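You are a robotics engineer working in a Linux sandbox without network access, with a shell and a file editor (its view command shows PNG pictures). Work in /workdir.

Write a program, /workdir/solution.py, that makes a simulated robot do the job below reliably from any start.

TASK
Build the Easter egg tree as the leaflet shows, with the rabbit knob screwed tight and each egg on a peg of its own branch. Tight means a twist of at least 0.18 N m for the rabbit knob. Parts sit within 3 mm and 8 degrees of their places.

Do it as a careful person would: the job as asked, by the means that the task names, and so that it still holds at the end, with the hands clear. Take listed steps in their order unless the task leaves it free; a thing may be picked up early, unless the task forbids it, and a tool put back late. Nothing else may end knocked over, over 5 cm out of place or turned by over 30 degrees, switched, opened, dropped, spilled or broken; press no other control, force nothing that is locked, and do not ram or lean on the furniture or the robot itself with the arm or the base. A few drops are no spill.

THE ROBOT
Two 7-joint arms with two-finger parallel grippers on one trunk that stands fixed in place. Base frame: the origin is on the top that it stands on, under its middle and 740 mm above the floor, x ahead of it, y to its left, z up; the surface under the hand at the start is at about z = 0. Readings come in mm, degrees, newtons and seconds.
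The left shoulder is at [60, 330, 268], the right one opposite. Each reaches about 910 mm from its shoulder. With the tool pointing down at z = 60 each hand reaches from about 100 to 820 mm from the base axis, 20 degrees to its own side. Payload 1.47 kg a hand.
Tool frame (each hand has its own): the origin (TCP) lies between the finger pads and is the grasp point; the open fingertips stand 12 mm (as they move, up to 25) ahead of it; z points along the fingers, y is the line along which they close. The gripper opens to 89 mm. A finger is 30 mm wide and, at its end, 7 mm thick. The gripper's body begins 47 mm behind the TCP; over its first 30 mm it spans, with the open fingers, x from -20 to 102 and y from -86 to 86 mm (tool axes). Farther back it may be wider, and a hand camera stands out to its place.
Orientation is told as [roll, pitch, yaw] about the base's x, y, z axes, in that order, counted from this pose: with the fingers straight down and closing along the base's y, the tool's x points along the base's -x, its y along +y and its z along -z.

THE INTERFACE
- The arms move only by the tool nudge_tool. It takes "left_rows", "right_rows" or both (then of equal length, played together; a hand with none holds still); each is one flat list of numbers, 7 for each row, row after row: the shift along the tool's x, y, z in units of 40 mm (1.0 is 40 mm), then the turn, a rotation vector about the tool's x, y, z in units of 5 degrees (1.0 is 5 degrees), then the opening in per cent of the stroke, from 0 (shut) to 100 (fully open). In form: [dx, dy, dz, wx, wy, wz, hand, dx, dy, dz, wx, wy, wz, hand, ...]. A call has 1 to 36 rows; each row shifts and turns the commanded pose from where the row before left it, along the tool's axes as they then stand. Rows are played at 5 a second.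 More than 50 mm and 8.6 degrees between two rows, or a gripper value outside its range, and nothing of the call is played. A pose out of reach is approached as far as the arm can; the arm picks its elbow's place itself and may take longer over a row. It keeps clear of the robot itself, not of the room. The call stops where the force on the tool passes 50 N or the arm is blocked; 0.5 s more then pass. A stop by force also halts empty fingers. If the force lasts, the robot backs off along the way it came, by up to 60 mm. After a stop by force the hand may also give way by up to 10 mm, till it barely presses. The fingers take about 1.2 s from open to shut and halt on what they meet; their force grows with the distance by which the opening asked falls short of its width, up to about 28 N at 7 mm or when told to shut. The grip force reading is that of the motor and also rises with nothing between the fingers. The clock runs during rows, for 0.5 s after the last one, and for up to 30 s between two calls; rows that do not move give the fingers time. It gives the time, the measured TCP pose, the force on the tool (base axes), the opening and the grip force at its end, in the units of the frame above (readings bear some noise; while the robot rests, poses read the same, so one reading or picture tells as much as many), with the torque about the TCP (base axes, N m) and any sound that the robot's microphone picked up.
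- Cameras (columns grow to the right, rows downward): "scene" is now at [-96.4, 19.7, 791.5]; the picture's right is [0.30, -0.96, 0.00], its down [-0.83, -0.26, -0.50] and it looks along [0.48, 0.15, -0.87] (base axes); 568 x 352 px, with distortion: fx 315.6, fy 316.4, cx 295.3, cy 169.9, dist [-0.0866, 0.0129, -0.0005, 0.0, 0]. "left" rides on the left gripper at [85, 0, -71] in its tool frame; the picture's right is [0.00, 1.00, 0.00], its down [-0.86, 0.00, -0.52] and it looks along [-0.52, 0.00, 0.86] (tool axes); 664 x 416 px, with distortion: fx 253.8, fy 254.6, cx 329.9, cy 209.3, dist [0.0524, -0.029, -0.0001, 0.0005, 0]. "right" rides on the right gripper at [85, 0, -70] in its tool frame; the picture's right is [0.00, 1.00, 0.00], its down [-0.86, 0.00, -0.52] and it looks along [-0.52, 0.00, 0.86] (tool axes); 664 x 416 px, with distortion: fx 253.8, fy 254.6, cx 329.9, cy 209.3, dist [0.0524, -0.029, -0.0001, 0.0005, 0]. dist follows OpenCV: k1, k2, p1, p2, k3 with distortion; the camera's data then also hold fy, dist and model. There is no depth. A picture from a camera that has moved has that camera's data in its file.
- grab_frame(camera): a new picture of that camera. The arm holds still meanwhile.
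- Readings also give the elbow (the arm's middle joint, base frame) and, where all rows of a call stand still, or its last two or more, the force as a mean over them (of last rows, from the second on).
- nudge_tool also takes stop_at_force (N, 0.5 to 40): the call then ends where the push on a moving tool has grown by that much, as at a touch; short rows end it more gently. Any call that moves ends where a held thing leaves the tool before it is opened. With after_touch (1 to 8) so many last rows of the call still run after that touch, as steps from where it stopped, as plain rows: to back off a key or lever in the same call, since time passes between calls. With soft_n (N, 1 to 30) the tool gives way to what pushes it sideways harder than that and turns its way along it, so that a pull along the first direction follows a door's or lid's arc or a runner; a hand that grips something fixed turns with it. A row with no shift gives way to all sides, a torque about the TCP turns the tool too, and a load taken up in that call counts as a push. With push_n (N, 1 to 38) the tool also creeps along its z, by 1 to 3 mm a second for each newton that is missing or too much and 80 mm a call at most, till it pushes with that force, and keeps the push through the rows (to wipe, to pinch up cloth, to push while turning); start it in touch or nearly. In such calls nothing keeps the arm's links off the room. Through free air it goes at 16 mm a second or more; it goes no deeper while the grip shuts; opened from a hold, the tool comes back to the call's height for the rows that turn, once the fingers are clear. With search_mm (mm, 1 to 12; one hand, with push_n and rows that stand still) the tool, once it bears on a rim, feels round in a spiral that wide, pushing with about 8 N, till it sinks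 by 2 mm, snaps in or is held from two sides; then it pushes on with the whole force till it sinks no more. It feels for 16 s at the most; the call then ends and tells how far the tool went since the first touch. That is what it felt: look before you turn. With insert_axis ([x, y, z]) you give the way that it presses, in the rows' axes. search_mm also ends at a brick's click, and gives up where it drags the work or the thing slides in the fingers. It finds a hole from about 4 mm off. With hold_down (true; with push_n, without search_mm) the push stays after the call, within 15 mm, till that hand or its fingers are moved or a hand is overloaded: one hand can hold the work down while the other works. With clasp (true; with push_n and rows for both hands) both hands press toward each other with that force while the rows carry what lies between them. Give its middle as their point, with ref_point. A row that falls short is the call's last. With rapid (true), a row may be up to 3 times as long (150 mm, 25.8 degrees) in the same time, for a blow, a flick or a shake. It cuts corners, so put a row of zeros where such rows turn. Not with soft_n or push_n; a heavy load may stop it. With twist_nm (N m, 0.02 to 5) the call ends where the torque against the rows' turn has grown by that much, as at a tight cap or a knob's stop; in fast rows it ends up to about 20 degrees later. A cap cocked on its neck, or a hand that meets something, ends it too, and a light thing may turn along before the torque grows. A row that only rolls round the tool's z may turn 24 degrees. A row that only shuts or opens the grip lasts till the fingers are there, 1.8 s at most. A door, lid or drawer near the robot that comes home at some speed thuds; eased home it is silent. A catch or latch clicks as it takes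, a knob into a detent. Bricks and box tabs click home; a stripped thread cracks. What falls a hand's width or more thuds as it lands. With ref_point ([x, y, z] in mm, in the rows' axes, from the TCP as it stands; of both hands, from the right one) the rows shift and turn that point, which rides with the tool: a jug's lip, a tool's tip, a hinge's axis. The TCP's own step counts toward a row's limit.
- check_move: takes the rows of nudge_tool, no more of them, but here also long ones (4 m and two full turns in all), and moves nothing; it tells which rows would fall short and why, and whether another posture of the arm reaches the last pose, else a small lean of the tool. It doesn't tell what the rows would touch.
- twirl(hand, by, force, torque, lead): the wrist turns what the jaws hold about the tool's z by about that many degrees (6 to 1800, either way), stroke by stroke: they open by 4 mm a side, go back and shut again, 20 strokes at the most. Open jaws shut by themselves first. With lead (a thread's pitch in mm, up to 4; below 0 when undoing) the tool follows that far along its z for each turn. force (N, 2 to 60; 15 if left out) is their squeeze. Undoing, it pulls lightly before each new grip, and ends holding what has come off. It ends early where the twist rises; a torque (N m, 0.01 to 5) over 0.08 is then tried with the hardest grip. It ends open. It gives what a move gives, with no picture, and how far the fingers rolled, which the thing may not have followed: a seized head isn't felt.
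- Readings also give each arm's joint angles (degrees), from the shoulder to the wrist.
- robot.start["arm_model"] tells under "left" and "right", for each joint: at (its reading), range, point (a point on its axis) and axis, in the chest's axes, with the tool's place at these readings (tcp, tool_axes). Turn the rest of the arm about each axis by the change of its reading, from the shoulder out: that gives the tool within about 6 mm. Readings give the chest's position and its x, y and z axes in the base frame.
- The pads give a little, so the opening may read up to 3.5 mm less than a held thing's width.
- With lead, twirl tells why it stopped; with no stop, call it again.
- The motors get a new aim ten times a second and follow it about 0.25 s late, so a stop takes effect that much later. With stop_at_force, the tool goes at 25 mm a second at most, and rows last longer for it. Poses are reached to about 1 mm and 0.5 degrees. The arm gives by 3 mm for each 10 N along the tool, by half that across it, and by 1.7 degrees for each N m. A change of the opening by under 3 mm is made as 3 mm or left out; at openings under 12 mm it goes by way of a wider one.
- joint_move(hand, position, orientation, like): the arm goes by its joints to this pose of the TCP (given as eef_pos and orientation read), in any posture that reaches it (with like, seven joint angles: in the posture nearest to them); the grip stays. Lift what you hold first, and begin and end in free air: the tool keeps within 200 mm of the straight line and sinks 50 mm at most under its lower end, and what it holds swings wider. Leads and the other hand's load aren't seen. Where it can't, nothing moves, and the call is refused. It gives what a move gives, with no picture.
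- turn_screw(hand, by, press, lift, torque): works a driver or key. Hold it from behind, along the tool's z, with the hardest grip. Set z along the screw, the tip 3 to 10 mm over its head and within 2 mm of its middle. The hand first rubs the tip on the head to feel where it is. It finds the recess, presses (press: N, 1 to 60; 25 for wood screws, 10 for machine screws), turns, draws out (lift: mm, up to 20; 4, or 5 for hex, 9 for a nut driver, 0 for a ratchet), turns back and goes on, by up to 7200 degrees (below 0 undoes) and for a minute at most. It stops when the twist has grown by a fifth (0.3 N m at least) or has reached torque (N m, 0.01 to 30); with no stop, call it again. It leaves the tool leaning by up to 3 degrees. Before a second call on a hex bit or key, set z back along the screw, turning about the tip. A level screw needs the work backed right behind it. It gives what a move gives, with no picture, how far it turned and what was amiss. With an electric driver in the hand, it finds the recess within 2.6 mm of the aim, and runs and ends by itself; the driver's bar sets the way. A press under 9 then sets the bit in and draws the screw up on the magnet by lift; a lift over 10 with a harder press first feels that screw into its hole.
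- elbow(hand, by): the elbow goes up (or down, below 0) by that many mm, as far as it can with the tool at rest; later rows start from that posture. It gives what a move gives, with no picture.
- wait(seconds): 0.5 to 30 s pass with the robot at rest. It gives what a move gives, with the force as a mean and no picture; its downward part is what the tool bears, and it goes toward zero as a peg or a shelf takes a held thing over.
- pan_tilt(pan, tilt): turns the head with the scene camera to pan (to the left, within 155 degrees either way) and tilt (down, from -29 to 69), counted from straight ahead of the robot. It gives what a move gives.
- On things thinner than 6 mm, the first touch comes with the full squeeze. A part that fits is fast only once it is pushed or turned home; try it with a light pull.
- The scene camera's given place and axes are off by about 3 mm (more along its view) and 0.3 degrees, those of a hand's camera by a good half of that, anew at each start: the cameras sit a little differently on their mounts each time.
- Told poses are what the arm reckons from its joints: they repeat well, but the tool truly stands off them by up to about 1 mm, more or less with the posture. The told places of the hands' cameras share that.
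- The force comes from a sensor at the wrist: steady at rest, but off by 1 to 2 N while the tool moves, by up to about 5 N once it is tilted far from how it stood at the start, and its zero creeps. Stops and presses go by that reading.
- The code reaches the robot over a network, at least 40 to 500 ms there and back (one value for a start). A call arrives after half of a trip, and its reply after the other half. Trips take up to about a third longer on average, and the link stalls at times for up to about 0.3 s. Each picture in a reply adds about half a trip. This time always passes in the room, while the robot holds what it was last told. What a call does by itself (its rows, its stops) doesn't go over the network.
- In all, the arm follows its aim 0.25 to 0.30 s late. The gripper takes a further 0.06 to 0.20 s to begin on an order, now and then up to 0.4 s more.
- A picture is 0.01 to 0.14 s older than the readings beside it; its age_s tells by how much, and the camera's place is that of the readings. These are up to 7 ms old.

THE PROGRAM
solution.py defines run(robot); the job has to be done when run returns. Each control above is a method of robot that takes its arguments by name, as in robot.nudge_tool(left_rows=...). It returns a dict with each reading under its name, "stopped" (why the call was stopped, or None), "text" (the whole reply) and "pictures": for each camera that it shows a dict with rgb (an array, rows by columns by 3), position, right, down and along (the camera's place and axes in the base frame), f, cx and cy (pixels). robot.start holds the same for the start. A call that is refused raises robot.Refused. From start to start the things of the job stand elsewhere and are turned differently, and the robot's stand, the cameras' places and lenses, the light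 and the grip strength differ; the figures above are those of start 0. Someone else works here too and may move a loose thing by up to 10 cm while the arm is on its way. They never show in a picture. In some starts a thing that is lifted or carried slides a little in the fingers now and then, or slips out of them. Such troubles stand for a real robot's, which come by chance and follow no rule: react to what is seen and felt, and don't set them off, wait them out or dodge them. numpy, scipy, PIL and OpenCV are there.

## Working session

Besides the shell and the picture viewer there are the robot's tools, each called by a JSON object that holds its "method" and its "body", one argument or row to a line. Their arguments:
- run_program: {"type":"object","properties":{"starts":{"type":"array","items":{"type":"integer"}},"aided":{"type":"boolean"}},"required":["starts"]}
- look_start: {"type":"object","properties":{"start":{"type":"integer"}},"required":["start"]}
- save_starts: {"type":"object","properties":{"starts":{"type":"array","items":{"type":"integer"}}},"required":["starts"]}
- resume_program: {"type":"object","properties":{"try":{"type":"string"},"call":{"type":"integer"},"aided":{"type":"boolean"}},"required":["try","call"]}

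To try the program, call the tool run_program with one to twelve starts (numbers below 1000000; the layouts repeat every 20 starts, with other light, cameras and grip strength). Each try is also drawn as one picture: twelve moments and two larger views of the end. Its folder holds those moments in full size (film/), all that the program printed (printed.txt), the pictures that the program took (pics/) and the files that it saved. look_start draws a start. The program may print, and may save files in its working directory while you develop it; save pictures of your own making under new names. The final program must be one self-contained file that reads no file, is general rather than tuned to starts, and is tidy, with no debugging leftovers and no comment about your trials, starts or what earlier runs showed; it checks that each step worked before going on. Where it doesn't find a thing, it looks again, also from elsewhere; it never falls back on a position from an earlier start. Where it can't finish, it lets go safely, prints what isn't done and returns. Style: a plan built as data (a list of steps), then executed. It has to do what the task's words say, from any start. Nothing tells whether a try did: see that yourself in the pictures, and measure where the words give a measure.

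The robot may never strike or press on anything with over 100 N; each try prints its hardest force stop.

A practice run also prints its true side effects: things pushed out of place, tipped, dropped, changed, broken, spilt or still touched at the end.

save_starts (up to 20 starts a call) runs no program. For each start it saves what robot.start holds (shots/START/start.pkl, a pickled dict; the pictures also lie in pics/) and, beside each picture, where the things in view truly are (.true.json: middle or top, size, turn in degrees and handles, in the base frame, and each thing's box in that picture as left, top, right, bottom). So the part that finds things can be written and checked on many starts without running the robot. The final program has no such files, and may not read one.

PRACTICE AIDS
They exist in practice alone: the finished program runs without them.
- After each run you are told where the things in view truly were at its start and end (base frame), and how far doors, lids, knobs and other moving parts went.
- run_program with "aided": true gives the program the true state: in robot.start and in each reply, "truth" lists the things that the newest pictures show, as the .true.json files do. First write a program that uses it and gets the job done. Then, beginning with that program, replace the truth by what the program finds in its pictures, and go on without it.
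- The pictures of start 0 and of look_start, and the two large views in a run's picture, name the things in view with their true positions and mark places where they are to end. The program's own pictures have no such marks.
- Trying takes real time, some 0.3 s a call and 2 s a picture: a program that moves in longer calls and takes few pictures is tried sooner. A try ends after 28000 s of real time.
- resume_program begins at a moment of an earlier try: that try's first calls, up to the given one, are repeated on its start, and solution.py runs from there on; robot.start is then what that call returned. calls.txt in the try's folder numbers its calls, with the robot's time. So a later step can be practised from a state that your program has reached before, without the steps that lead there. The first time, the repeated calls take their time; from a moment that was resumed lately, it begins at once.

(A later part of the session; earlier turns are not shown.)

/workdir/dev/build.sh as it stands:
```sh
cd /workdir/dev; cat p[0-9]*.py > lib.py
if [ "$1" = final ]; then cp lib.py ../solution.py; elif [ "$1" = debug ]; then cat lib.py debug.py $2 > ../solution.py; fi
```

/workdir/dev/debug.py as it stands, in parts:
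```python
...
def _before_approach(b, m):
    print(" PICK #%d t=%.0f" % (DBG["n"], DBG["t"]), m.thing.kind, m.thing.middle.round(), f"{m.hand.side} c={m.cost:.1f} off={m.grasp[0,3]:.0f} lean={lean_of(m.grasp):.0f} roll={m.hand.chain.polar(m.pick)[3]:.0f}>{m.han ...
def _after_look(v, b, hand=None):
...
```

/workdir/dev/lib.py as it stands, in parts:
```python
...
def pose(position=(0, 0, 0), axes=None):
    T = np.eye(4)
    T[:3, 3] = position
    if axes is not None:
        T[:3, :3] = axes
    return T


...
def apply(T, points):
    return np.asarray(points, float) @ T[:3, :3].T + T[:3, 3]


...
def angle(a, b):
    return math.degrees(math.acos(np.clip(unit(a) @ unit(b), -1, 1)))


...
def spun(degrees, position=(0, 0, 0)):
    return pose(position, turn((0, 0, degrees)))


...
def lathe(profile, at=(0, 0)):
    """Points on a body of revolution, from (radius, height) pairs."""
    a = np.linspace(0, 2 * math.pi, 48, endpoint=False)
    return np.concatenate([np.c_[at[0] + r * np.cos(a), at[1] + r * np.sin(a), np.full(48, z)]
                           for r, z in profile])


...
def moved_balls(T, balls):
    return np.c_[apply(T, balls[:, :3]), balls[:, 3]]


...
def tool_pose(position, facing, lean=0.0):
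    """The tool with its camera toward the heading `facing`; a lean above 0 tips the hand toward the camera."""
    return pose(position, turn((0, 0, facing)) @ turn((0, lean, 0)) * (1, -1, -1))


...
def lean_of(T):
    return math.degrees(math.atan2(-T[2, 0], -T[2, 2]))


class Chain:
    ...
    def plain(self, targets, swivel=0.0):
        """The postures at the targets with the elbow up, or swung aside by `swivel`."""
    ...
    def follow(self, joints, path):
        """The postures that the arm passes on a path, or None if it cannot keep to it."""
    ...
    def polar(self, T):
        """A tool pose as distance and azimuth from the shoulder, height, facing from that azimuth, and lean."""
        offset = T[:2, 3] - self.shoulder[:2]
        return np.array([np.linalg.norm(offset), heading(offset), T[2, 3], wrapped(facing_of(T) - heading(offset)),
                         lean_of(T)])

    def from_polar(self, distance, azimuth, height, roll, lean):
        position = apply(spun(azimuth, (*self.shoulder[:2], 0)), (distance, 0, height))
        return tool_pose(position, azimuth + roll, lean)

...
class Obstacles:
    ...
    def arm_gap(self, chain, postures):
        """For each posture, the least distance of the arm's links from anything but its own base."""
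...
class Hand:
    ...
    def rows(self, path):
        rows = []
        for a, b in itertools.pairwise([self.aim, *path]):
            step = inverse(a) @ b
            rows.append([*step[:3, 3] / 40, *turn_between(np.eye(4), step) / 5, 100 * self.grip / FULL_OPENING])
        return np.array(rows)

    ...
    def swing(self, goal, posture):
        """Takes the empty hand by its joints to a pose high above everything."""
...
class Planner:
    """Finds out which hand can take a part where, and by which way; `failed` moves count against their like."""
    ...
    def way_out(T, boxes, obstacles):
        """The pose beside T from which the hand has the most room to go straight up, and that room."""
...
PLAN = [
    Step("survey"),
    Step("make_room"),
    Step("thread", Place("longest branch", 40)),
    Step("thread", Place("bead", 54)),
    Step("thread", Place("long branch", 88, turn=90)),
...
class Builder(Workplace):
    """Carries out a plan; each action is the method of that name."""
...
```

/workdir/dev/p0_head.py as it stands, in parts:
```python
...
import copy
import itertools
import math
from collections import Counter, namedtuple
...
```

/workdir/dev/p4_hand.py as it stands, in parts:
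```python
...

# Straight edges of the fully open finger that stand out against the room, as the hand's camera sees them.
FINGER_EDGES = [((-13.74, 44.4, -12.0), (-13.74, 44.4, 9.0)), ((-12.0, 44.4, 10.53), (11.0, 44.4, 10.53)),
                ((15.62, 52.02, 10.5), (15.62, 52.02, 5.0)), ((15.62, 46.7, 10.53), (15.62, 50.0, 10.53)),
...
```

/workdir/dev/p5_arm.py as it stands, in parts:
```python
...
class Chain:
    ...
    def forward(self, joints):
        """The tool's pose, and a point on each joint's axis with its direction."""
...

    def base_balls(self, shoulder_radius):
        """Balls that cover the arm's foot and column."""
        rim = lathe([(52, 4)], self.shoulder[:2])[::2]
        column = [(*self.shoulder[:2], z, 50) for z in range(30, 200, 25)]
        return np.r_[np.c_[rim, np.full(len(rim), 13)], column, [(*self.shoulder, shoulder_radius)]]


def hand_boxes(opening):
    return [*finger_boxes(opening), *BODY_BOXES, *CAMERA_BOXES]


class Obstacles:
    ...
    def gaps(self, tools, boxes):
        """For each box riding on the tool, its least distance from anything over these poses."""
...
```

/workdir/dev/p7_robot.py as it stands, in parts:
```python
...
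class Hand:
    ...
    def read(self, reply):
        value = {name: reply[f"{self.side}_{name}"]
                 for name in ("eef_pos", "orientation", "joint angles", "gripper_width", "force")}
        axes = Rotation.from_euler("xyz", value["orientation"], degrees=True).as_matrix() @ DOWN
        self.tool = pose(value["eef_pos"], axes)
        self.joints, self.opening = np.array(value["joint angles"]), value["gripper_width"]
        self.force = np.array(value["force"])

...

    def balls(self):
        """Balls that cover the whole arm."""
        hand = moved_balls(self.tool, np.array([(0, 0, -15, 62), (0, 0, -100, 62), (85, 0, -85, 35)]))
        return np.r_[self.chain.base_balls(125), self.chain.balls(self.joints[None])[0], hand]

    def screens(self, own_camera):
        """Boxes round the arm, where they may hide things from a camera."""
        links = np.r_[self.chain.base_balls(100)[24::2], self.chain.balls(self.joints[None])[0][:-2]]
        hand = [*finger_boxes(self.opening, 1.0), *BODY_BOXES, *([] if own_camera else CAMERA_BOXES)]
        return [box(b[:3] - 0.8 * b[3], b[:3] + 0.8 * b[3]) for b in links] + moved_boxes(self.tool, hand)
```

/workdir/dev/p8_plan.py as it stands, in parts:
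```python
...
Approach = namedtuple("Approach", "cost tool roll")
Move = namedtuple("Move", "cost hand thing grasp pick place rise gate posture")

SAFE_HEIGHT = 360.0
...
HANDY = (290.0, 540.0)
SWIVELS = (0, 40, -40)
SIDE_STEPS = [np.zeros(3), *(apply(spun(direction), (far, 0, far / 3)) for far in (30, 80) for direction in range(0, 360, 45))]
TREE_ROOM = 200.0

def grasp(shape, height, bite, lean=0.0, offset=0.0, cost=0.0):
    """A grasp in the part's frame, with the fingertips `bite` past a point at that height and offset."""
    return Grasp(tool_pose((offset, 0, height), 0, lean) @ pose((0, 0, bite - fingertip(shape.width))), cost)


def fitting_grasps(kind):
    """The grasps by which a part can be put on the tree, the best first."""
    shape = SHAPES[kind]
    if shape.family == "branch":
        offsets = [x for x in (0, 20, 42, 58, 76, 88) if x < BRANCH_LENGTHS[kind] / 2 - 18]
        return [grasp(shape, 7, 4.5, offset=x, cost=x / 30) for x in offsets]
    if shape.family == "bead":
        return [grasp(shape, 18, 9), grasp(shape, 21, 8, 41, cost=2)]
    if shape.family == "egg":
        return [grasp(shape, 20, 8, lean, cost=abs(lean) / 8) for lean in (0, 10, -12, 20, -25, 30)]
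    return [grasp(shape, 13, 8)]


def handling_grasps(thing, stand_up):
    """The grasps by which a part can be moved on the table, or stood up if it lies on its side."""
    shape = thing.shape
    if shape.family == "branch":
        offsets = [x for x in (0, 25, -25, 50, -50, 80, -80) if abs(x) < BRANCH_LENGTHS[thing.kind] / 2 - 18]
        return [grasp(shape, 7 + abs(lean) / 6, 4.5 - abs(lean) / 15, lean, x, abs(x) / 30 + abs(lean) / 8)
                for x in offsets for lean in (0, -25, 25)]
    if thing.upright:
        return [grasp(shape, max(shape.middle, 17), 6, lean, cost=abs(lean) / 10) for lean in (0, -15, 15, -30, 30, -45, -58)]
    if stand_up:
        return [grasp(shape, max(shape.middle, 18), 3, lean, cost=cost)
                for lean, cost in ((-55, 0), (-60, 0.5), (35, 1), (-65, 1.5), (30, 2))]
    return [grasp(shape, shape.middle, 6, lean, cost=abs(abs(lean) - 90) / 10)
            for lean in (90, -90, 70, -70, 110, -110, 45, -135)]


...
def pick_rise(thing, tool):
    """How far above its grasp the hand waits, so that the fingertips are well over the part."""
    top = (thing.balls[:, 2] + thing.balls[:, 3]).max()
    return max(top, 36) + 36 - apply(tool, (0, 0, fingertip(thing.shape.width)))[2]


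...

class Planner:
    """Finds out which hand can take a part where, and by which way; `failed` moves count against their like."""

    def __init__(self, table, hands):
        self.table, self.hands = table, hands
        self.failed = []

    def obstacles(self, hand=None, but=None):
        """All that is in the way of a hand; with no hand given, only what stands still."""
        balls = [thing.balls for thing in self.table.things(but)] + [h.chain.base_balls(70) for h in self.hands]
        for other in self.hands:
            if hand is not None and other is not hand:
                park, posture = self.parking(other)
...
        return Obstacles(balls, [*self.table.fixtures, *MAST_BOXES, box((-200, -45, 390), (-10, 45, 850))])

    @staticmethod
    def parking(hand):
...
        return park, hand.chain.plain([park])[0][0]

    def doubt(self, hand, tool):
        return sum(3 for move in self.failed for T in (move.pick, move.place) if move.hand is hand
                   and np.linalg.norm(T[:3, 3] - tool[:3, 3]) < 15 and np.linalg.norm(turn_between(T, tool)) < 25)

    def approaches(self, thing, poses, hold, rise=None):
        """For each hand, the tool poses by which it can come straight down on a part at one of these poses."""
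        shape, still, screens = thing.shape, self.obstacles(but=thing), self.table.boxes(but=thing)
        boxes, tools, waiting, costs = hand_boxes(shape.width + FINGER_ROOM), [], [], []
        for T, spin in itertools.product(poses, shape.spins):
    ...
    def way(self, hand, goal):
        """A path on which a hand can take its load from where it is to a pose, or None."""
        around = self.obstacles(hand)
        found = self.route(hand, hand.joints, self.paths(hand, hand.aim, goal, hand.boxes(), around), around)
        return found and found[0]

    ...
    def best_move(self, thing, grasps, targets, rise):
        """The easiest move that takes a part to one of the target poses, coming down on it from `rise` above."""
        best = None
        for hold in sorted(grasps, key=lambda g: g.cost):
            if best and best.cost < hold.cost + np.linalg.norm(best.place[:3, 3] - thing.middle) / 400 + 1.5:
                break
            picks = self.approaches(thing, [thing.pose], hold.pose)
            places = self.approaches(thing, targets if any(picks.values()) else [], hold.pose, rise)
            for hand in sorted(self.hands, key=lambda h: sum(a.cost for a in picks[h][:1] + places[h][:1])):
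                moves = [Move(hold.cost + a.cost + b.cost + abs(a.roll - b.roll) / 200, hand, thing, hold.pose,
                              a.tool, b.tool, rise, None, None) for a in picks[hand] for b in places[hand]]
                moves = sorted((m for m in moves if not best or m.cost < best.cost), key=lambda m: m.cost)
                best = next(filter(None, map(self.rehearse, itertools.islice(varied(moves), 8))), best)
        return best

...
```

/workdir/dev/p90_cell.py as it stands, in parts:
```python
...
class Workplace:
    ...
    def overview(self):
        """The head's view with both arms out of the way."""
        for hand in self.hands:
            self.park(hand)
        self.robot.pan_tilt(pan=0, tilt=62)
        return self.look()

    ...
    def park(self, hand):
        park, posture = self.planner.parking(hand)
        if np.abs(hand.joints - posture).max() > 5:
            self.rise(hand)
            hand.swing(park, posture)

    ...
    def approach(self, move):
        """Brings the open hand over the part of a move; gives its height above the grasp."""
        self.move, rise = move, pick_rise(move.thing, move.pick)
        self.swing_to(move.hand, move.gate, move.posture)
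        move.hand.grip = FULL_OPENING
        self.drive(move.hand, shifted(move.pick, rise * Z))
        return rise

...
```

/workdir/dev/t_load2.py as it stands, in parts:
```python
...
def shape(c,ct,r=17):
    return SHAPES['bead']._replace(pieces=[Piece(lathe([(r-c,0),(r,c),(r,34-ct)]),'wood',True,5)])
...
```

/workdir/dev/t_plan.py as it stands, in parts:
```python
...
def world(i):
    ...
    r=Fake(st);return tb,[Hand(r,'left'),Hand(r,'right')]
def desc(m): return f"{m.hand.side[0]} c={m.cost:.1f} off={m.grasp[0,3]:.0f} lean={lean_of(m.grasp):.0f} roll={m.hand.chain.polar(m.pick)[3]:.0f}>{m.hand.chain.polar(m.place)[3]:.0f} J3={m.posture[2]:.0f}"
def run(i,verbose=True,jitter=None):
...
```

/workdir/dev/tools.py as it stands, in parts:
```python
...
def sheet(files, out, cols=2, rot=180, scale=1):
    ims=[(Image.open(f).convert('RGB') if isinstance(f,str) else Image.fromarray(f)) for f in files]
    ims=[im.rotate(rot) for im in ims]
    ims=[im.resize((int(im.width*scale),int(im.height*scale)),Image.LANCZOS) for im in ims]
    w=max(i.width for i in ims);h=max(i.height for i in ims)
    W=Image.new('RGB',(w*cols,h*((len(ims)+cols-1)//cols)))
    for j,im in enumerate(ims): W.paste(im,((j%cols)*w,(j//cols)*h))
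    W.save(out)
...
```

```bash
cd /workdir/dev; cat > t_why.py <<'E'
import t_plan
from t_plan import *
np.set_printoptions(suppress=True,precision=0,linewidth=200)
i=int(sys.argv[1]);word=sys.argv[2]
_b=Planner.best_move;_r=Planner.route;_a=Planner.approaches;_p=Planner.paths
def paths(self,hand,start,goal,boxes,ob,least=-np.inf):
    n=0
    for p in _p(self,hand,start,goal,boxes,ob,least): n+=1;yield p
    if not n: print('   nopath',hand.side[0],hand.chain.polar(start),hand.chain.polar(goal),[round(float(self.way_out(T,boxes,ob)[1])) for T in (start,goal)])
def route(hand,joints,paths,ob):
    why=[]
    for path in paths:
        ps=hand.chain.follow(joints,path)
        if ps is not None and ob.arm_gap(hand.chain,ps).min()>0: return path,ps[-1]
        why.append('F' if ps is None else 'A%.0f'%ob.arm_gap(hand.chain,ps).min())
    if why: print('   noroute',hand.side[0],hand.chain.polar(path[0]),hand.chain.polar(path[-1]),*why)
def appr(self,thing,poses,hold,rise=None):
    r=_a(self,thing,poses,hold,rise)
    if len(poses): print(' A','place' if rise else 'pick',apply(poses[0],(0,0,0)),round(lean_of(hold)),round(hold[0,3]),{h.side[0]:[(round(float(a.cost),1),round(a.roll)) for a in v[:4]] for h,v in r.items()})
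    return r
def bm(self,thing,*a):
    on=word in thing.kind
    Planner.route,Planner.approaches,Planner.paths=(staticmethod(route),appr,paths) if on else (staticmethod(_r),_a,_p)
    t=time.time();r=_b(self,thing,*a)
    if on: print('BEST',r and desc(r),round(time.time()-t,1))
    Planner.route,Planner.approaches,Planner.paths=staticmethod(_r),_a,_p
    return r
Planner.best_move=bm
run(i,False)
E
f() { timeout 200 python3 t_why.py $1 $2 | uniq | cut -c1-170 | awk '/ A |BEST/{print; k=0; next} /no/{if(k++<1)print}'; }; f 2 knob | head -14; echo; f 8 pink | head -16; echo; f 11 pink | awk '/BEST/{n++} n>=2' | head -16
```

```text
 A pick [419.  63.  16.] -55 -18 {'l': [], 'r': []}
 A pick [419.  63.  16.] -60 -19 {'l': [], 'r': []}
 A pick [419.  63.  16.] 35 12 {'l': [], 'r': []}
 A pick [419.  63.  16.] -65 -20 {'l': [], 'r': []}
 A pick [419.  63.  16.] 30 11 {'l': [], 'r': []}
BEST None 0.0
 A pick [419.  63.  16.] 90 19 {'l': [], 'r': []}
 A pick [419.  63.  16.] -90 -19 {'l': [], 'r': []}
 A pick [419.  63.  16.] 70 17 {'l': [], 'r': []}
 A pick [419.  63.  16.] -70 -17 {'l': [], 'r': []}
 A pick [419.  63.  16.] 110 17 {'l': [], 'r': []}
 A pick [419.  63.  16.] -110 -17 {'l': [], 'r': []}
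 A pick [419.  63.  16.] 45 13 {'l': [], 'r': []}
 A pick [419.  63.  16.] -135 -13 {'l': [], 'r': []}

 A pick [ 416. -177.    0.] 0 0 {'l': [(0.0, 6), (0.0, -9), (0.1, 21), (0.1, -24)], 'r': [(0.0, 3), (0.0, -12), (0.0, 18), (0.1, -27)]}
 A place [149. 230.  54.] 0 0 {'l': [], 'r': []}
 A pick [ 416. -177.    0.] 10 3 {'l': [(0.1, 6), (0.1, -9), (0.1, 21), (0.1, -24)], 'r': [(0.1, 3), (0.1, -12), (0.1, 18), (0.1, -27)]}
 A place [149. 230.  54.] 10 3 {'l': [], 'r': []}
 A pick [ 416. -177.    0.] -12 -3 {'l': [(0.2, 6), (0.2, -9), (0.2, 21), (0.2, -24)], 'r': [(0.4, -58), (0.4, 63), (0.4, -73), (0.4, 78)]}
 A place [149. 230.  54.] -12 -3 {'l': [], 'r': []}
 A pick [ 416. -177.    0.] 20 5 {'l': [(0.6, -54), (0.6, 65), (0.6, -69), (0.6, 80)], 'r': [(0.5, 3), (0.5, -12), (0.5, 18), (0.5, 32)]}
 A place [149. 230.  54.] 20 5 {'l': [], 'r': []}
 A pick [ 416. -177.    0.] -25 -7 {'l': [(0.8, 6), (0.8, -9), (0.9, 21), (0.9, -24)], 'r': [(1.1, 64), (1.1, -73), (1.1, 79), (1.1, -88)]}
 A place [149. 230.  54.] -25 -7 {'l': [], 'r': []}
 A pick [ 416. -177.    0.] 30 8 {'l': [(1.2, 65), (1.2, 80), (1.3, 110), (1.3, -113)], 'r': [(1.1, 3), (1.1, -12), (1.1, 32), (1.2, 47)]}
 A place [149. 230.  54.] 30 8 {'l': [], 'r': [(6.0, 148)]}
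   nopath r [385.  24. 107. 107.  30.] [560.  81. 121. 148.  30.] [24, -25]
BEST None 0.6
 A pick [380. -87.   0.] 0 0 {'l': [(0.0, -2), (0.0, 13), (0.0, -17), (0.1, 28)], 'r': [(0.0, -1), (0.0, 14), (0.0, -16), (0.1, 29)]}
 A place [149. 230.  54.] 0 0 {'l': [], 'r': []}

BEST l c=3.0 off=0 lean=-0 roll=5>-1 J3=-0 0.1
 A pick [ 435. -103.    0.] 0 0 {'l': [(0.0, 5), (0.0, -10), (0.1, 20), (0.1, -25)], 'r': [(0.0, 0), (0.0, 15), (0.0, -15), (0.1, 30)]}
 A place [150. 241.  54.] 0 0 {'l': [], 'r': []}
 A pick [ 435. -103.    0.] 10 3 {'l': [(0.1, 5), (0.1, -10), (0.1, 20), (0.1, -25)], 'r': [(0.1, 0), (0.1, 15), (0.1, -15), (0.1, 30)]}
 A place [150. 241.  54.] 10 3 {'l': [], 'r': []}
 A pick [ 435. -103.    0.] -12 -3 {'l': [(0.2, 5), (0.2, -10), (0.2, 20), (0.2, -25)], 'r': [(0.1, 0), (0.2, 15), (0.2, -15), (0.3, 30)]}
 A place [150. 241.  54.] -12 -3 {'l': [], 'r': []}
 A pick [ 435. -103.    0.] 20 5 {'l': [(0.5, -10), (0.5, 20), (0.5, -25), (0.6, 5)], 'r': [(0.5, 15), (0.5, 29), (0.5, -30), (0.6, 0)]}
 A place [150. 241.  54.] 20 5 {'l': [], 'r': []}
 A pick [ 435. -103.    0.] -25 -7 {'l': [(0.8, 5), (0.8, -10), (0.9, 20), (0.9, -25)], 'r': [(1.0, 30), (1.0, -31), (1.0, 45), (1.0, -46)]}
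 A place [150. 241.  54.] -25 -7 {'l': [], 'r': []}
 A pick [ 435. -103.    0.] 30 8 {'l': [(1.2, -39), (1.2, 49), (1.2, -54), (1.2, -69)], 'r': [(1.1, -30), (1.2, -44), (1.2, 59), (1.2, 74)]}
 A place [150. 241.  54.] 30 8 {'l': [], 'r': []}
BEST None 0.3
 A pick [ 435. -103.    0.] 0 0 {'l': [(0.0, 5), (0.0, -10), (0.1, 20), (0.1, -25)], 'r': [(0.0, 0), (0.0, 15), (0.0, -15), (0.1, 30)]}
 A place [ 430. -110.    0.] 0 0 {'l': [(0.0, 5), (0.0, -10), (0.1, 20), (0.1, -25)], 'r': [(0.0, -1), (0.1, 14), (0.1, -16), (0.1, 29)]}
```

```bash
cd /workdir/dev; cat > e8.py <<'E'
def _run(robot):
    import re, json
    b = Builder(robot, PLAN); L, R = b.hands; out = []
    g = R.chain.from_polar(450, 55, 380, 0, 0)
    for az in (60, 95, 135, 20):
        p = L.chain.from_polar(450, az, 390, 0, 0); L.swing(p, L.chain.plain([p])[0][0])
        R.swing(g, R.chain.plain([g])[0][0])
        robot.pan_tilt(pan=45, tilt=62); robot.grab_frame(camera="scene"); robot.grab_frame(camera="right"); robot.grab_frame(camera="left")
        for z, (fo, lean) in itertools.product((75, 200, 330), ((0, 0), (90, 0))):
            res = []
            for d in (-100, -75, -47, -20, 5):
                at = lambda r: tool_pose(apply(spun(d, (*L.chain.shoulder[:2], 0)), (r, 0, z)), d + fo, lean)
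                R.aim = R.tool
                path = [pose(g[:3, 3], at(300)[:3, :3])] + [at(r) for r in np.arange(300, 60, -7.0)][:35]
                r = robot._r.check_move(right_rows=R.rows(path).ravel().tolist())
                m = re.search(r"row (\d+): ([^;]*);", r["text"])
                k = int(m.group(1)) if m else None
                res.append((d, None if k is None else 300 - 7 * (k - 2), m and m.group(2)[-14:]))
                out.append((az, z, fo, d, k, r["text"][:400]))
            print("az", az, "z", z, "face", fo, res)
    print(out[0][-1])
    json.dump(out, open("keepout.json", "w"))
E
sh build.sh debug e8.py
```

```text
(no output)
```

{"method": "run_program", "body": {
  "starts": [8],
  "aided": true
}}

```text
start 8: the program ran to its end; ended at 57 s after 144 calls; force stops 0; side effects: none; picture: runs/017_start8/film.png
truly, at the start (base frame, mm): egg tree foot middle [262.0, 208.0, 105.0], turned 169.0 degrees; longest branch middle [502.0, 405.0, 13.0], turned -2.0 degrees; wooden bead middle [245.0, -181.0, 17.0], turned 28.0 degrees; pink peg egg middle [416.0, -177.0, 25.0], turned -109.0 degrees; pink peg egg middle [380.0, -87.0, 25.0], turned -144.0 degrees; long branch middle [183.0, 480.0, 13.0], turned 38.0 degrees; wooden bead middle [359.0, 5.0, 17.0], turned 179.0 degrees; blue peg egg middle [141.0, 16.0, 25.0], turned 165.0 degrees; blue peg egg middle [461.0, 106.0, 25.0], turned 153.0 degrees; short branch middle [401.0, 324.0, 13.0], turned 1.0 degrees; wooden bead middle [622.0, -258.0, 17.0], turned 121.0 degrees; yellow peg egg middle [579.0, -109.0, 25.0], turned 28.0 degrees; yellow peg egg middle [243.0, -77.0, 25.0], turned 136.0 degrees; shortest branch middle [461.0, 478.0, 13.0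], turned -24.0 degrees; purple peg egg middle [430.0, -260.0, 25.0], turned -92.0 degrees; purple peg egg middle [353.0, -252.0, 25.0], turned 179.0 degrees
truly, at the end (base frame, mm): egg tree foot middle [262.0, 208.0, 105.0], turned 169.0 degrees; longest branch middle [502.0, 405.0, 13.0], turned -2.0 degrees; wooden bead middle [245.0, -181.0, 17.0], turned 28.0 degrees; pink peg egg middle [416.0, -177.0, 25.0], turned -109.0 degrees; pink peg egg middle [380.0, -87.0, 25.0], turned -144.0 degrees; long branch middle [183.0, 480.0, 13.0], turned 38.0 degrees; wooden bead middle [359.0, 5.0, 17.0], turned 179.0 degrees; blue peg egg middle [141.0, 16.0, 25.0], turned 165.0 degrees; blue peg egg middle [461.0, 106.0, 25.0], turned 153.0 degrees; short branch middle [401.0, 324.0, 13.0], turned 1.0 degrees; wooden bead middle [622.0, -258.0, 17.0], turned 121.0 degrees; yellow peg egg middle [579.0, -109.0, 25.0], turned 28.0 degrees; yellow peg egg middle [243.0, -77.0, 25.0], turned 136.0 degrees; shortest branch middle [461.0, 478.0, 13.0], turned -24.0 degrees; purple peg egg middle [430.0, -260.0, 25.0], turned -92.0 degrees; purple peg egg middle [353.0, -252.0, 25.0], turned 179.0 degrees
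er arm'), (-20, 167, ' the other arm'), (5, 300, 'm is stretched')]
az 95 z 330 face 90 [(-100, 146, ' the other arm'), (-75, 153, ' the other arm'), (-47, 195, ' the other arm'), (-20, 209, ' the other arm'), (5, 300, 'm is stretched')]
az 135 z 75 face 0 [(-100, 300, "e robot's body"), (-75, 118, "e robot's body"), (-47, 118, "e robot's body"), (-20, 132, ' the other arm'), (5, 300, 'm is stretched')]
az 135 z 75 face 90 [(-100, 300, "e robot's body"), (-75, 146, "e robot's body"), (-47, 146, "e robot's body"), (-20, 153, "e robot's body"), (5, 300, 'm is stretched')]
az 135 z 200 face 0 [(-100, 300, "e robot's body"), (-75, 125, ' the other arm'), (-47, 118, ' the other arm'), (-20, 139, ' the other arm'), (5, 300, 'm is stretched')]
az 135 z 200 face 90 [(-100, 300, "e robot's body"), (-75, 160, ' the other arm'), (-47, 146, ' the other arm'), (-20, 160, ' the other arm'), (5, 300, 'm is stretched')]
az 135 z 330 face 0 [(-100, 118, ' the other arm'), (-75, 118, ' the other arm'), (-47, 118, ' the other arm'), (-20, 146, ' the other arm'), (5, 300, 'm is stretched')]
az 135 z 330 face 90 [(-100, 153, ' the other arm'), (-75, 153, ' the other arm'), (-47, 146, ' the other arm'), (-20, 181, ' the other arm'), (5, 300, 'm is stretched')]
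az 20 z 75 face 0 [(-100, 300, "e robot's body"), (-75, 174, ' the other arm'), (-47, 160, ' the other arm'), (-20, 125, ' the other arm'), (5, 300, 'm is stretched')]
az 20 z 75 face 90 [(-100, 300, "e robot's body"), (-75, 181, ' the other arm'), (-47, 167, ' the other arm'), (-20, 153, "e robot's body"), (5, 300, 'm is stretched')]
az 20 z 200 face 0 [(-100, 300, "e robot's body"), (-75, 195, ' the other arm'), (-47, 181, ' the other arm'), (-20, 139, ' the other arm'), (5, 300, 'm is stretched')]
az 20 z 200 face 90 [(-100, 300, "e robot's body"), (-75, 216, ' the other arm'), (-47, 209, ' the other arm'), (-20, 174, ' the other arm'), (5, 300, 'm is stretched')]
az 20 z 330 face 0 [(-100, 160, ' the other arm'), (-75, 167, ' the other arm'), (-47, 160, ' the other arm'), (-20, 132, ' the other arm'), (5, 300, 'm is stretched')]
az 20 z 330 face 90 [(-100, 202, ' the other arm'), (-75, 202, ' the other arm'), (-47, 195, ' the other arm'), (-20, 167, ' the other arm'), (5, 300, 'm is stretched')]
right hand would fall short: row 2, 3, 4, 5, 6, 7, 8, 9, 10, 11, 12, 13, 14, 15, 16, 17, 18, 19, 20, 21, 22, 23, 24, 25, 26, 27, 28, 29, 30, 31, 32, 33, 34, 35, 36 (row 2: the arm would meet the robot
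0 steps done; t=48 cpu=1
```

```bash
cd /workdir/dev; grep "^az" ../runs/017_start8/log.txt | sed "s/' the other arm'/O/g; s/\"e robot's body\"/B/g; s/'m is stretched'/S/g" ; ls ../runs/017_start8/pics | grep png | tr '\n' ' '; python3 - <<'E'
from tools import *
import glob
f=sorted(glob.glob('../runs/017_start8/pics/*.png'))
sc=[x for x in f if 'scene' in x][-4:]; lf=[x for x in f if 'left' in x][-4:]
g=lambda x,r: np.array(Image.open(x).convert('RGB').point(lambda v:int(255*(v/255)**0.6)).rotate(r).resize((568,352)))
sheet([g(x,0) for x in sc]+[g(x,180) for x in lf[:2]],'../pics/z.png',cols=3,rot=0)
E
```

```text
az 60 z 75 face 0 [(-100, 300, B), (-75, 146, O), (-47, 167, O), (-20, 174, O), (5, 300, S)]
az 60 z 75 face 90 [(-100, 300, B), (-75, 146, O), (-47, 181, O), (-20, 181, O), (5, 300, S)]
az 60 z 200 face 0 [(-100, 300, B), (-75, 153, O), (-47, 188, O), (-20, 188, O), (5, 300, S)]
az 60 z 200 face 90 [(-100, 300, B), (-75, 174, O), (-47, 216, O), (-20, 216, O), (5, 300, S)]
az 60 z 330 face 0 [(-100, 125, O), (-75, 160, O), (-47, 167, O), (-20, 160, O), (5, 300, S)]
az 60 z 330 face 90 [(-100, 160, O), (-75, 195, O), (-47, 202, O), (-20, 202, O), (5, 300, S)]
az 95 z 75 face 0 [(-100, 300, B), (-75, 118, B), (-47, 146, O), (-20, 167, O), (5, 300, S)]
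az 95 z 75 face 90 [(-100, 300, B), (-75, 146, B), (-47, 146, O), (-20, 174, O), (5, 300, S)]
az 95 z 200 face 0 [(-100, 300, B), (-75, 118, O), (-47, 153, O), (-20, 188, O), (5, 300, S)]
az 95 z 200 face 90 [(-100, 300, B), (-75, 146, O), (-47, 167, O), (-20, 209, O), (5, 300, S)]
az 95 z 330 face 0 [(-100, 118, O), (-75, 118, O), (-47, 153, O), (-20, 167, O), (5, 300, S)]
az 95 z 330 face 90 [(-100, 146, O), (-75, 153, O), (-47, 195, O), (-20, 209, O), (5, 300, S)]
az 135 z 75 face 0 [(-100, 300, B), (-75, 118, B), (-47, 118, B), (-20, 132, O), (5, 300, S)]
az 135 z 75 face 90 [(-100, 300, B), (-75, 146, B), (-47, 146, B), (-20, 153, B), (5, 300, S)]
az 135 z 200 face 0 [(-100, 300, B), (-75, 125, O), (-47, 118, O), (-20, 139, O), (5, 300, S)]
az 135 z 200 face 90 [(-100, 300, B), (-75, 160, O), (-47, 146, O), (-20, 160, O), (5, 300, S)]
az 135 z 330 face 0 [(-100, 118, O), (-75, 118, O), (-47, 118, O), (-20, 146, O), (5, 300, S)]
az 135 z 330 face 90 [(-100, 153, O), (-75, 153, O), (-47, 146, O), (-20, 181, O), (5, 300, S)]
az 20 z 75 face 0 [(-100, 300, B), (-75, 174, O), (-47, 160, O), (-20, 125, O), (5, 300, S)]
az 20 z 75 face 90 [(-100, 300, B), (-75, 181, O), (-47, 167, O), (-20, 153, B), (5, 300, S)]
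az 20 z 200 face 0 [(-100, 300, B), (-75, 195, O), (-47, 181, O), (-20, 139, O), (5, 300, S)]
az 20 z 200 face 90 [(-100, 300, B), (-75, 216, O), (-47, 209, O), (-20, 174, O), (5, 300, S)]
az 20 z 330 face 0 [(-100, 160, O), (-75, 167, O), (-47, 160, O), (-20, 132, O), (5, 300, S)]
az 20 z 330 face 90 [(-100, 202, O), (-75, 202, O), (-47, 195, O), (-20, 167, O), (5, 300, S)]
000_left.png 000_right.png 000_scene.png 005_scene.png 006_right.png 007_left.png 043_scene.png 044_right.png 045_left.png 081_scene.png 082_right.png 083_left.png 119_scene.png 120_right.png 121_left.png 
```

View /workdir/pics/z.png

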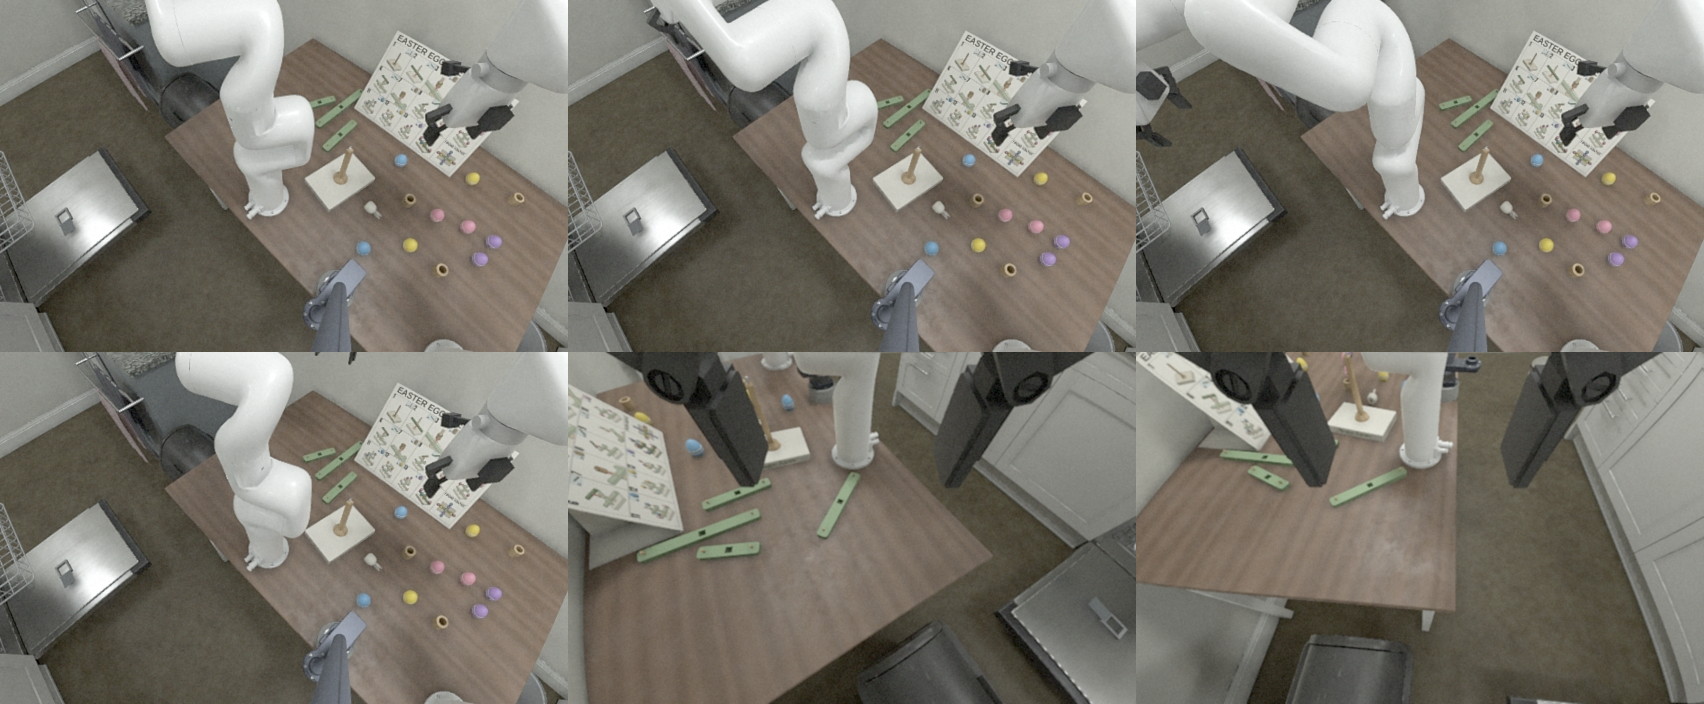

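```bash
cd /workdir/dev; python3 - <<'E'
def sub(f,a,b):
    s=open(f).read(); assert s.count(a)==1,(f,a); open(f,'w').write(s.replace(a,b))
sub('p5_arm.py','''    def base_balls(self, shoulder_radius):
        """Balls that cover the arm's foot and column."""
        rim = lathe([(52, 4)], self.shoulder[:2])[::2]
        column = [(*self.shoulder[:2], z, 50) for z in range(30, 200, 25)]
        return np.r_[np.c_[rim, np.full(len(rim), 13)], column, [(*self.shoulder, shoulder_radius)]]
''','''    def column_balls(self):
        """Balls that cover the arm's foot and column, with the room that the robot keeps round them."""
        return np.array([(*self.shoulder[:2], z, 67) for z in np.linspace(10, self.shoulder[2], 9)])

    def resting_balls(self, joints):
        """Balls that cover the shoulder's housing and the links, with the room that the robot keeps round them."""
        axis = self.forward(joints[None])[2][0, 1] * self.sense
        housing = [(*(self.shoulder + out * axis + up * Z), 68) for out, up in ((35, 0), (70, 0), (60, 60), (25, 90))]
        return np.r_[housing, self.balls(joints[None])[0] + (0, 0, 0, 20)]
''')
sub('p7_robot.py','''    def balls(self):
        """Balls that cover the whole arm."""
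        hand = moved_balls(self.tool, np.array([(0, 0, -15, 62), (0, 0, -100, 62), (85, 0, -85, 35)]))
        return np.r_[self.chain.base_balls(125), self.chain.balls(self.joints[None])[0], hand]

''','')
sub('p7_robot.py','''        links = np.r_[self.chain.base_balls(100)[24::2], self.chain.balls(self.joints[None])[0][:-2]]
''','''        links = np.r_[self.chain.column_balls()[1::2], self.chain.resting_balls(self.joints)[:-2]] - (0, 0, 0, 17)
''')
sub('p8_plan.py','''[h.chain.base_balls(70) for h in self.hands]
        for other in self.hands:
            if hand is not None and other is not hand:
                park, posture = self.parking(other)
                balls += [other.chain.base_balls(125)[-1:], other.chain.balls(posture[None])[0] + (0, 0, 0, 20)]
''','''[h.chain.column_balls() for h in self.hands]
        if hand:
            other = next(h for h in self.hands if h is not hand)
            park, posture = parking(other.chain, self.aside)
            balls += [other.chain.resting_balls(posture), moved_balls(park, HAND_BALLS)]
''')
sub('p8_plan.py','''    @staticmethod
    def parking(hand):
        park = hand.chain.from_polar(450, 60 * np.sign(hand.chain.shoulder[1]), SAFE_HEIGHT + 30, 0, 0)
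        return park, hand.chain.plain([park])[0][0]

''','')
sub('p8_plan.py','''class Planner:
    """Finds out which hand can take a part where, and by which way; `failed` moves count against their like."""
''','''@functools.cache
def parking(chain, aside):
    """The pose and the posture in which an arm waits, turned outward by that angle."""
    park = chain.from_polar(430, aside * np.sign(chain.shoulder[1]), SAFE_HEIGHT + 30, 0, 0)
    return park, chain.plain([park])[0][0]


class Planner:
    """Finds out which hand can take a part where, and by which way.

    The idle arm waits turned `aside`; `failed` moves count against their like.
    """
''')
sub('p8_plan.py',"        self.failed = []\n","        self.aside, self.failed = PARKINGS[0], []\n")
sub('p8_plan.py','SWIVELS = (0, 40, -40)\n','SWIVELS = (0, 40, -40)\nPARKINGS = (60, 135, 100)\n')
sub('p8_plan.py','"cost hand thing grasp pick place rise gate posture")','"cost hand thing grasp pick place rise aside gate posture", defaults=(None, None))')
sub('p8_plan.py',"a.tool, b.tool, rise, None, None)","a.tool, b.tool, rise, self.aside)")
sub('p8_plan.py','''        best = None
        for hold in sorted(grasps, key=lambda g: g.cost):
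''','''        best, before = None, self.aside
        spots = np.array([T[:2, 3] for T in (thing.pose, *targets[:1])])
        by_a_shoulder = cdist(spots, [hand.chain.shoulder[:2] for hand in self.hands]).min() < 270
        for self.aside in PARKINGS if by_a_shoulder else PARKINGS[:1]:
            best = self.better_move(best, thing, grasps, targets, rise)
        self.aside = before
        return best

    def better_move(self, best, thing, grasps, targets, rise):
        """A move that is easier than the best so far, or else that one."""
        for hold in sorted(grasps, key=lambda g: g.cost):
''')
sub('p8_plan.py',"if not best or m.cost < best.cost)","if not best or m.cost < best.cost - 0.3)")
sub('p8_plan.py',"for lean in (0, 10, -12, 20, -25, 30)]","for lean in (0, 10, -12, 20, -25, 30, 38, -38)]")
sub('p8_plan.py','''    return [grasp(shape, shape.middle, 6, lean, cost=abs(abs(lean) - 90) / 10)
            for lean in (90, -90, 70, -70, 110, -110, 45, -135)]''','''    return [grasp(shape, shape.middle + along, 6, lean, cost=abs(abs(lean) - 90) / 10 + abs(along) / 4)
            for lean in (90, -90, 70, -70, 110, -110, 45, -135) for along in ((0,) if shape.family == "egg" else (0, 12, -9))]''')
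sub('p4_hand.py','''
# Straight edges''','''HAND_BALLS = np.array([(0, 0, -15, 75), (0, 0, -100, 75), (85, 0, -85, 50)])

# Straight edges''')
sub('p0_head.py','import itertools\n','import functools\nimport itertools\n')
sub('p90_cell.py',"park, posture = self.planner.parking(hand)","park, posture = parking(hand.chain, self.planner.aside)")
sub('p90_cell.py',"        self.move, rise = move, pick_rise(move.thing, move.pick)\n","        self.move, self.planner.aside, rise = move, move.aside, pick_rise(move.thing, move.pick)\n")
sub('p90_cell.py','''out of the way."""
''','''out of the way."""
        self.planner.aside = PARKINGS[0]
''')
sub('t_plan.py','''J3={m.posture[2]:.0f}"''','''J3={m.posture[2]:.0f} aside={m.aside}"''')
sub('debug.py','''J3={m.posture[2]:.0f} to"''','''J3={m.posture[2]:.0f} aside={m.aside} to"''')
E
sh build.sh; python3 - <<'E'
from t_plan import *
np.set_printoptions(suppress=True,precision=0,linewidth=200)
tb,h=world(8)
for x in h: print(x.chain.resting_balls(parking(x.chain,60)[1])[:5])
# compare with the robot's keep-out
P=Planner(tb,h); tb.loose=[]; tb.foot=None; L,R=h
for az in (60,95,135,20):
    P.aside=az; ob=P.obstacles(R)
    for z,fo in itertools.product((75,200,330),(0,90)):
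        res=[]
        for d in (-75,-47,-20):
            for r in np.arange(300,60,-7.):
                T=tool_pose(apply(spun(d,(*L.chain.shoulder[:2],0)),(r,0,z)),d+fo,0)
                if ob.gaps([T],hand_boxes(88.8)).min()<2 or ob.arm_gap(R.chain,R.chain.plain([T])[0])[0]<0: break
            res.append(int(r))
        print(az,z,fo,res,end=' | ')
    print()
E
```

```text
Traceback (most recent call last):
  File "<stdin>", line 3, in <module>
  File "/workdir/dev/t_plan.py", line 7, in world
    st=pickle.load(open(f'../shots/{i}/start.pkl','rb'));V=views_of(st)
                                                           ~~~~~~~~^^^^
  File "/workdir/dev/t_det.py", line 10, in views_of
    A=arm_screens(st);V={}
  File "/workdir/dev/t_det.py", line 6, in arm_screens
    B=np.r_[c.balls(np.array([st[s+'_joint angles']]))[0],c.base_balls(110)[24::3],c.base_balls(110)[-1:]]
                                                          ^^^^^^^^^^^^
AttributeError: 'Chain' object has no attribute 'base_balls'
```

```bash
cd /workdir/dev; sed -n 1,16p t_det.py; python3 - <<'E'
s=open('t_det.py').read()
s=s.replace("np.r_[c.balls(np.array([st[s+'_joint angles']]))[0],c.base_balls(110)[24::3],c.base_balls(110)[-1:]]","np.r_[c.column_balls()[1::2],c.resting_balls(np.array(st[s+'_joint angles']))]-(0,0,0,17)")
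open('t_det.py','w').write(s)
E
cat > /tmp/k.py <<'E'
import sys; sys.path.insert(0,'/workdir/dev')
from t_plan import *
np.set_printoptions(suppress=True,precision=0,linewidth=200)
tb,h=world(8)
for x in h: print(x.chain.resting_balls(parking(x.chain,60)[1])[:5])
P=Planner(tb,h); tb.loose=[]; tb.foot=None; L,R=h
for az in (60,95,135,20):
    P.aside=az; ob=P.obstacles(R)
    for z,fo in itertools.product((75,200,330),(0,90)):
        res=[]
        for d in (-75,-47,-20):
            for r in np.arange(300,60,-7.):
                T=tool_pose(apply(spun(d,(*L.chain.shoulder[:2],0)),(r,0,z)),d+fo,0)
                if ob.gaps([T],hand_boxes(88.8)).min()<2 or ob.arm_gap(R.chain,R.chain.plain([T])[0])[0]<0: break
            res.append(int(r))
        print(az,z,fo,res,end=' | ')
    print()
E
python3 /tmp/k.py
```

```text
from vt import *
def arm_screens(st):
    chest=pose(st['chest position'],np.array(st['chest axes']).T);out=[0]
    for s in ('left','right'):
        c=Chain(st['arm_model'][s],chest)
        B=np.r_[c.balls(np.array([st[s+'_joint angles']]))[0],c.base_balls(110)[24::3],c.base_balls(110)[-1:]]
        out.append((s,[box(b[:3]-b[3]*.9,b[:3]+b[3]*.9) for b in B],moved_boxes(toolpose(st,s),finger_boxes(88.8,2)+BODY_BOXES),moved_boxes(toolpose(st,s),CAMERA_BOXES)))
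    return out
def views_of(st):
    A=arm_screens(st);V={}
    for s in ('scene','left','right'):
        v=View(st['pictures'][s])
        if s!='scene': v.camera=v.told@calibrate(v,toolpose(st,s),88.8)
        v.screens=MAST_BOXES+[b for n,l,h,c in A[1:] for b in l+h+(c if n!=s else [])]
        v.table_tone=table_tone(v);V[s]=v
    return V
[[ 90. 313. 268.  68.]
 [121. 295. 268.  68.]
 [112. 300. 328.  68.]
 [ 82. 318. 358.  68.]
 [ 50. 312. 413.  92.]]
[[  90. -312.  268.   68.]
 [ 121. -295.  268.   68.]
 [ 112. -300.  328.   68.]
 [  82. -317.  358.   68.]
 [  49. -312.  413.   92.]]
60 75 0 [160, 174, 181] | 60 75 90 [167, 181, 188] | 60 200 0 [160, 188, 195] | 60 200 90 [188, 216, 223] | 60 330 0 [167, 160, 153] | 60 330 90 [195, 195, 195] | 
95 75 0 [160, 146, 167] | 95 75 90 [160, 160, 181] | 95 200 0 [153, 153, 188] | 95 200 90 [160, 181, 216] | 95 330 0 [167, 167, 160] | 95 330 90 [195, 195, 188] | 
135 75 0 [160, 125, 132] | 135 75 90 [160, 153, 153] | 135 200 0 [153, 153, 153] | 135 200 90 [153, 160, 167] | 135 330 0 [167, 167, 167] | 135 330 90 [195, 195, 195] | 
20 75 0 [181, 174, 153] | 20 75 90 [188, 181, 160] | 20 200 0 [195, 188, 153] | 20 200 90 [223, 216, 181] | 20 330 0 [153, 146, 195] | 20 330 90 [195, 188, 195] | 
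```

```bash
cd /workdir/dev; cat > pl.sh <<'E'
cd /workdir/dev; sh build.sh; export OMP_NUM_THREADS=1 OPENBLAS_NUM_THREADS=1
timeout 560 python3 t_plan.py 0 1 2 3 4 5 6 7 8 9 > plan_a.txt 2>&1 &
timeout 560 python3 t_plan.py 10 11 12 13 14 15 16 17 18 19 > plan_b.txt 2>&1; wait
cat plan_a.txt plan_b.txt | sed 's/rabbit //; s/ aside=60//; s/J3=-\?0 //; s/\.\]/]/g; s/\. / /g'
E
sh pl.sh
```

```text
start 0 12 s
  SHIFT knob [225 111] -> [255   2] r c=8.5 off=12 lean=35 roll=26>30 J3=41 6.2s
start 1 11 s
  SHIFT knob [ 305 -307] -> [180 -60] l c=1.5 off=19 lean=90 roll=118>133 3.2s
  SHIFT knob [180 -60] -> [194 -46] l c=10.3 off=-20 lean=-65 roll=-46>-65 1.1s
start 2 19 s
  SHIFT early knob [428  73] -> [505 327] l c=6.6 off=19 lean=90 roll=-97>-90 2.1s
  SHIFT shortest branch [212 419] -> [337 346] l c=12.6 off=9 lean=25 roll=62>37 J3=26 4.9s
  SHIFT knob [505 315] -> [385 298] l c=6.8 off=-18 lean=-55 roll=90>111 1.6s
start 3 28 s
  SHIFT knob [ 465 -258] -> [ 510 -252] r c=5.2 off=-18 lean=-55 roll=12>95 1.5s
blue egg: l c=5.6 off=3 lean=10 roll=70>-99 aside=135 13.2s SLOW
blue egg: FAIL [array([414., 125.,  22])] 7.5s
start 4 6 s
  SHIFT knob [ 355 -164] -> [ 421 -220] r c=9.1 off=-18 lean=-55 roll=-110>-77 1.1s
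start 5 9 s
  SHIFT knob [ 451 -158] -> [172 -80] l c=6.0 off=-18 lean=-55 roll=-103>-90 1.1s
start 6 8 s
  SHIFT knob [205 -50] -> [ 148 -110] l c=5.8 off=-18 lean=-55 roll=32>-101 2.1s
start 7 8 s
  SHIFT early bead [500 139] -> [180 165] r c=1.4 off=0 lean=-0 roll=107>104 0.5s
  SHIFT early knob [450 -53] -> [460 -91] l c=8.5 off=-20 lean=-65 roll=-3>-59 J3=43 0.3s
start 8 45 s
  SHIFT early knob [257  79] -> [219   4] l c=9.1 off=-20 lean=-65 roll=-41>-71 0.6s
longest branch: l c=11.6 off=76 lean=-0 roll=166>15 0.5s
long branch: l c=10.9 off=76 lean=-0 roll=-9>-55 0.5s
pink egg: FAIL [array([ 416., -177.,   22]), array([380., -87.,  22])] 32.4s
start 9 11 s
  SHIFT knob [ 227 -412] -> [318 252] l c=10.8 off=-19 lean=-60 roll=166>152 aside=135 2.4s
start 10 15 s
  SHIFT early knob [184  80] -> [475 457] l c=6.4 off=-18 lean=-55 roll=-26>-92 3.7s
start 11 30 s
  SHIFT knob [ 316 -311] -> [392 303] r c=6.0 off=-18 lean=-55 roll=9>73 2.4s
pink egg: FAIL [array([ 435., -103.,   22])] 9.9s
yellow egg: r c=3.6 off=3 lean=10 roll=-102>-109 aside=135 9.8s SLOW
start 12 13 s
  SHIFT early knob [300   0] -> [250 298] r c=6.8 off=-18 lean=-55 roll=-52>2 3.1s
  SHIFT early purple egg [ 499 -114] -> [205  40] r c=1.5 off=0 lean=-0 roll=14>6 1.0s
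start 13 7 s
  SHIFT knob [  53 -203] -> [ 164 -119] l c=7.1 off=12 lean=35 roll=-82>32 2.2s
purple egg: none
start 14 13 s
  SHIFT early knob [411 246] -> [ 367 -113] r c=8.6 off=12 lean=35 roll=-47>-50 1.8s
start 15 8 s
  SHIFT knob [491 166] -> [455 340] l c=0.9 off=19 lean=90 roll=60>59 1.3s
  SHIFT knob [455 340] -> [455 358] l c=5.7 off=-18 lean=-55 roll=-119>-94 0.9s
start 16 11 s
  SHIFT knob [ 654 -433] -> [405 115] r c=1.9 off=19 lean=90 roll=-56>-52 1.7s
  SHIFT knob [405 115] -> [348 115] r c=4.6 off=-18 lean=-55 roll=126>123 1.4s
start 17 8 s
  SHIFT knob [236  28] -> [ 220 -176] l c=5.0 off=-18 lean=-55 roll=-29>-78 1.2s
start 18 14 s
  SHIFT knob [ 440 -381] -> [268  65] r c=4.7 off=19 lean=90 roll=-71>-62 3.6s
  SHIFT knob [280  65] -> [298 165] r c=4.6 off=-18 lean=-55 roll=117>116 1.3s
start 19 13 s
  SHIFT early knob [387 -71] -> [ 239 -370] l c=5.7 off=-18 lean=-55 roll=-56>-44 1.2s
  SHIFT knob [ 230 -385] -> [ 331 -355] l c=3.2 off=-5 lean=-15 roll=-44>-37 aside=135 4.7s
```

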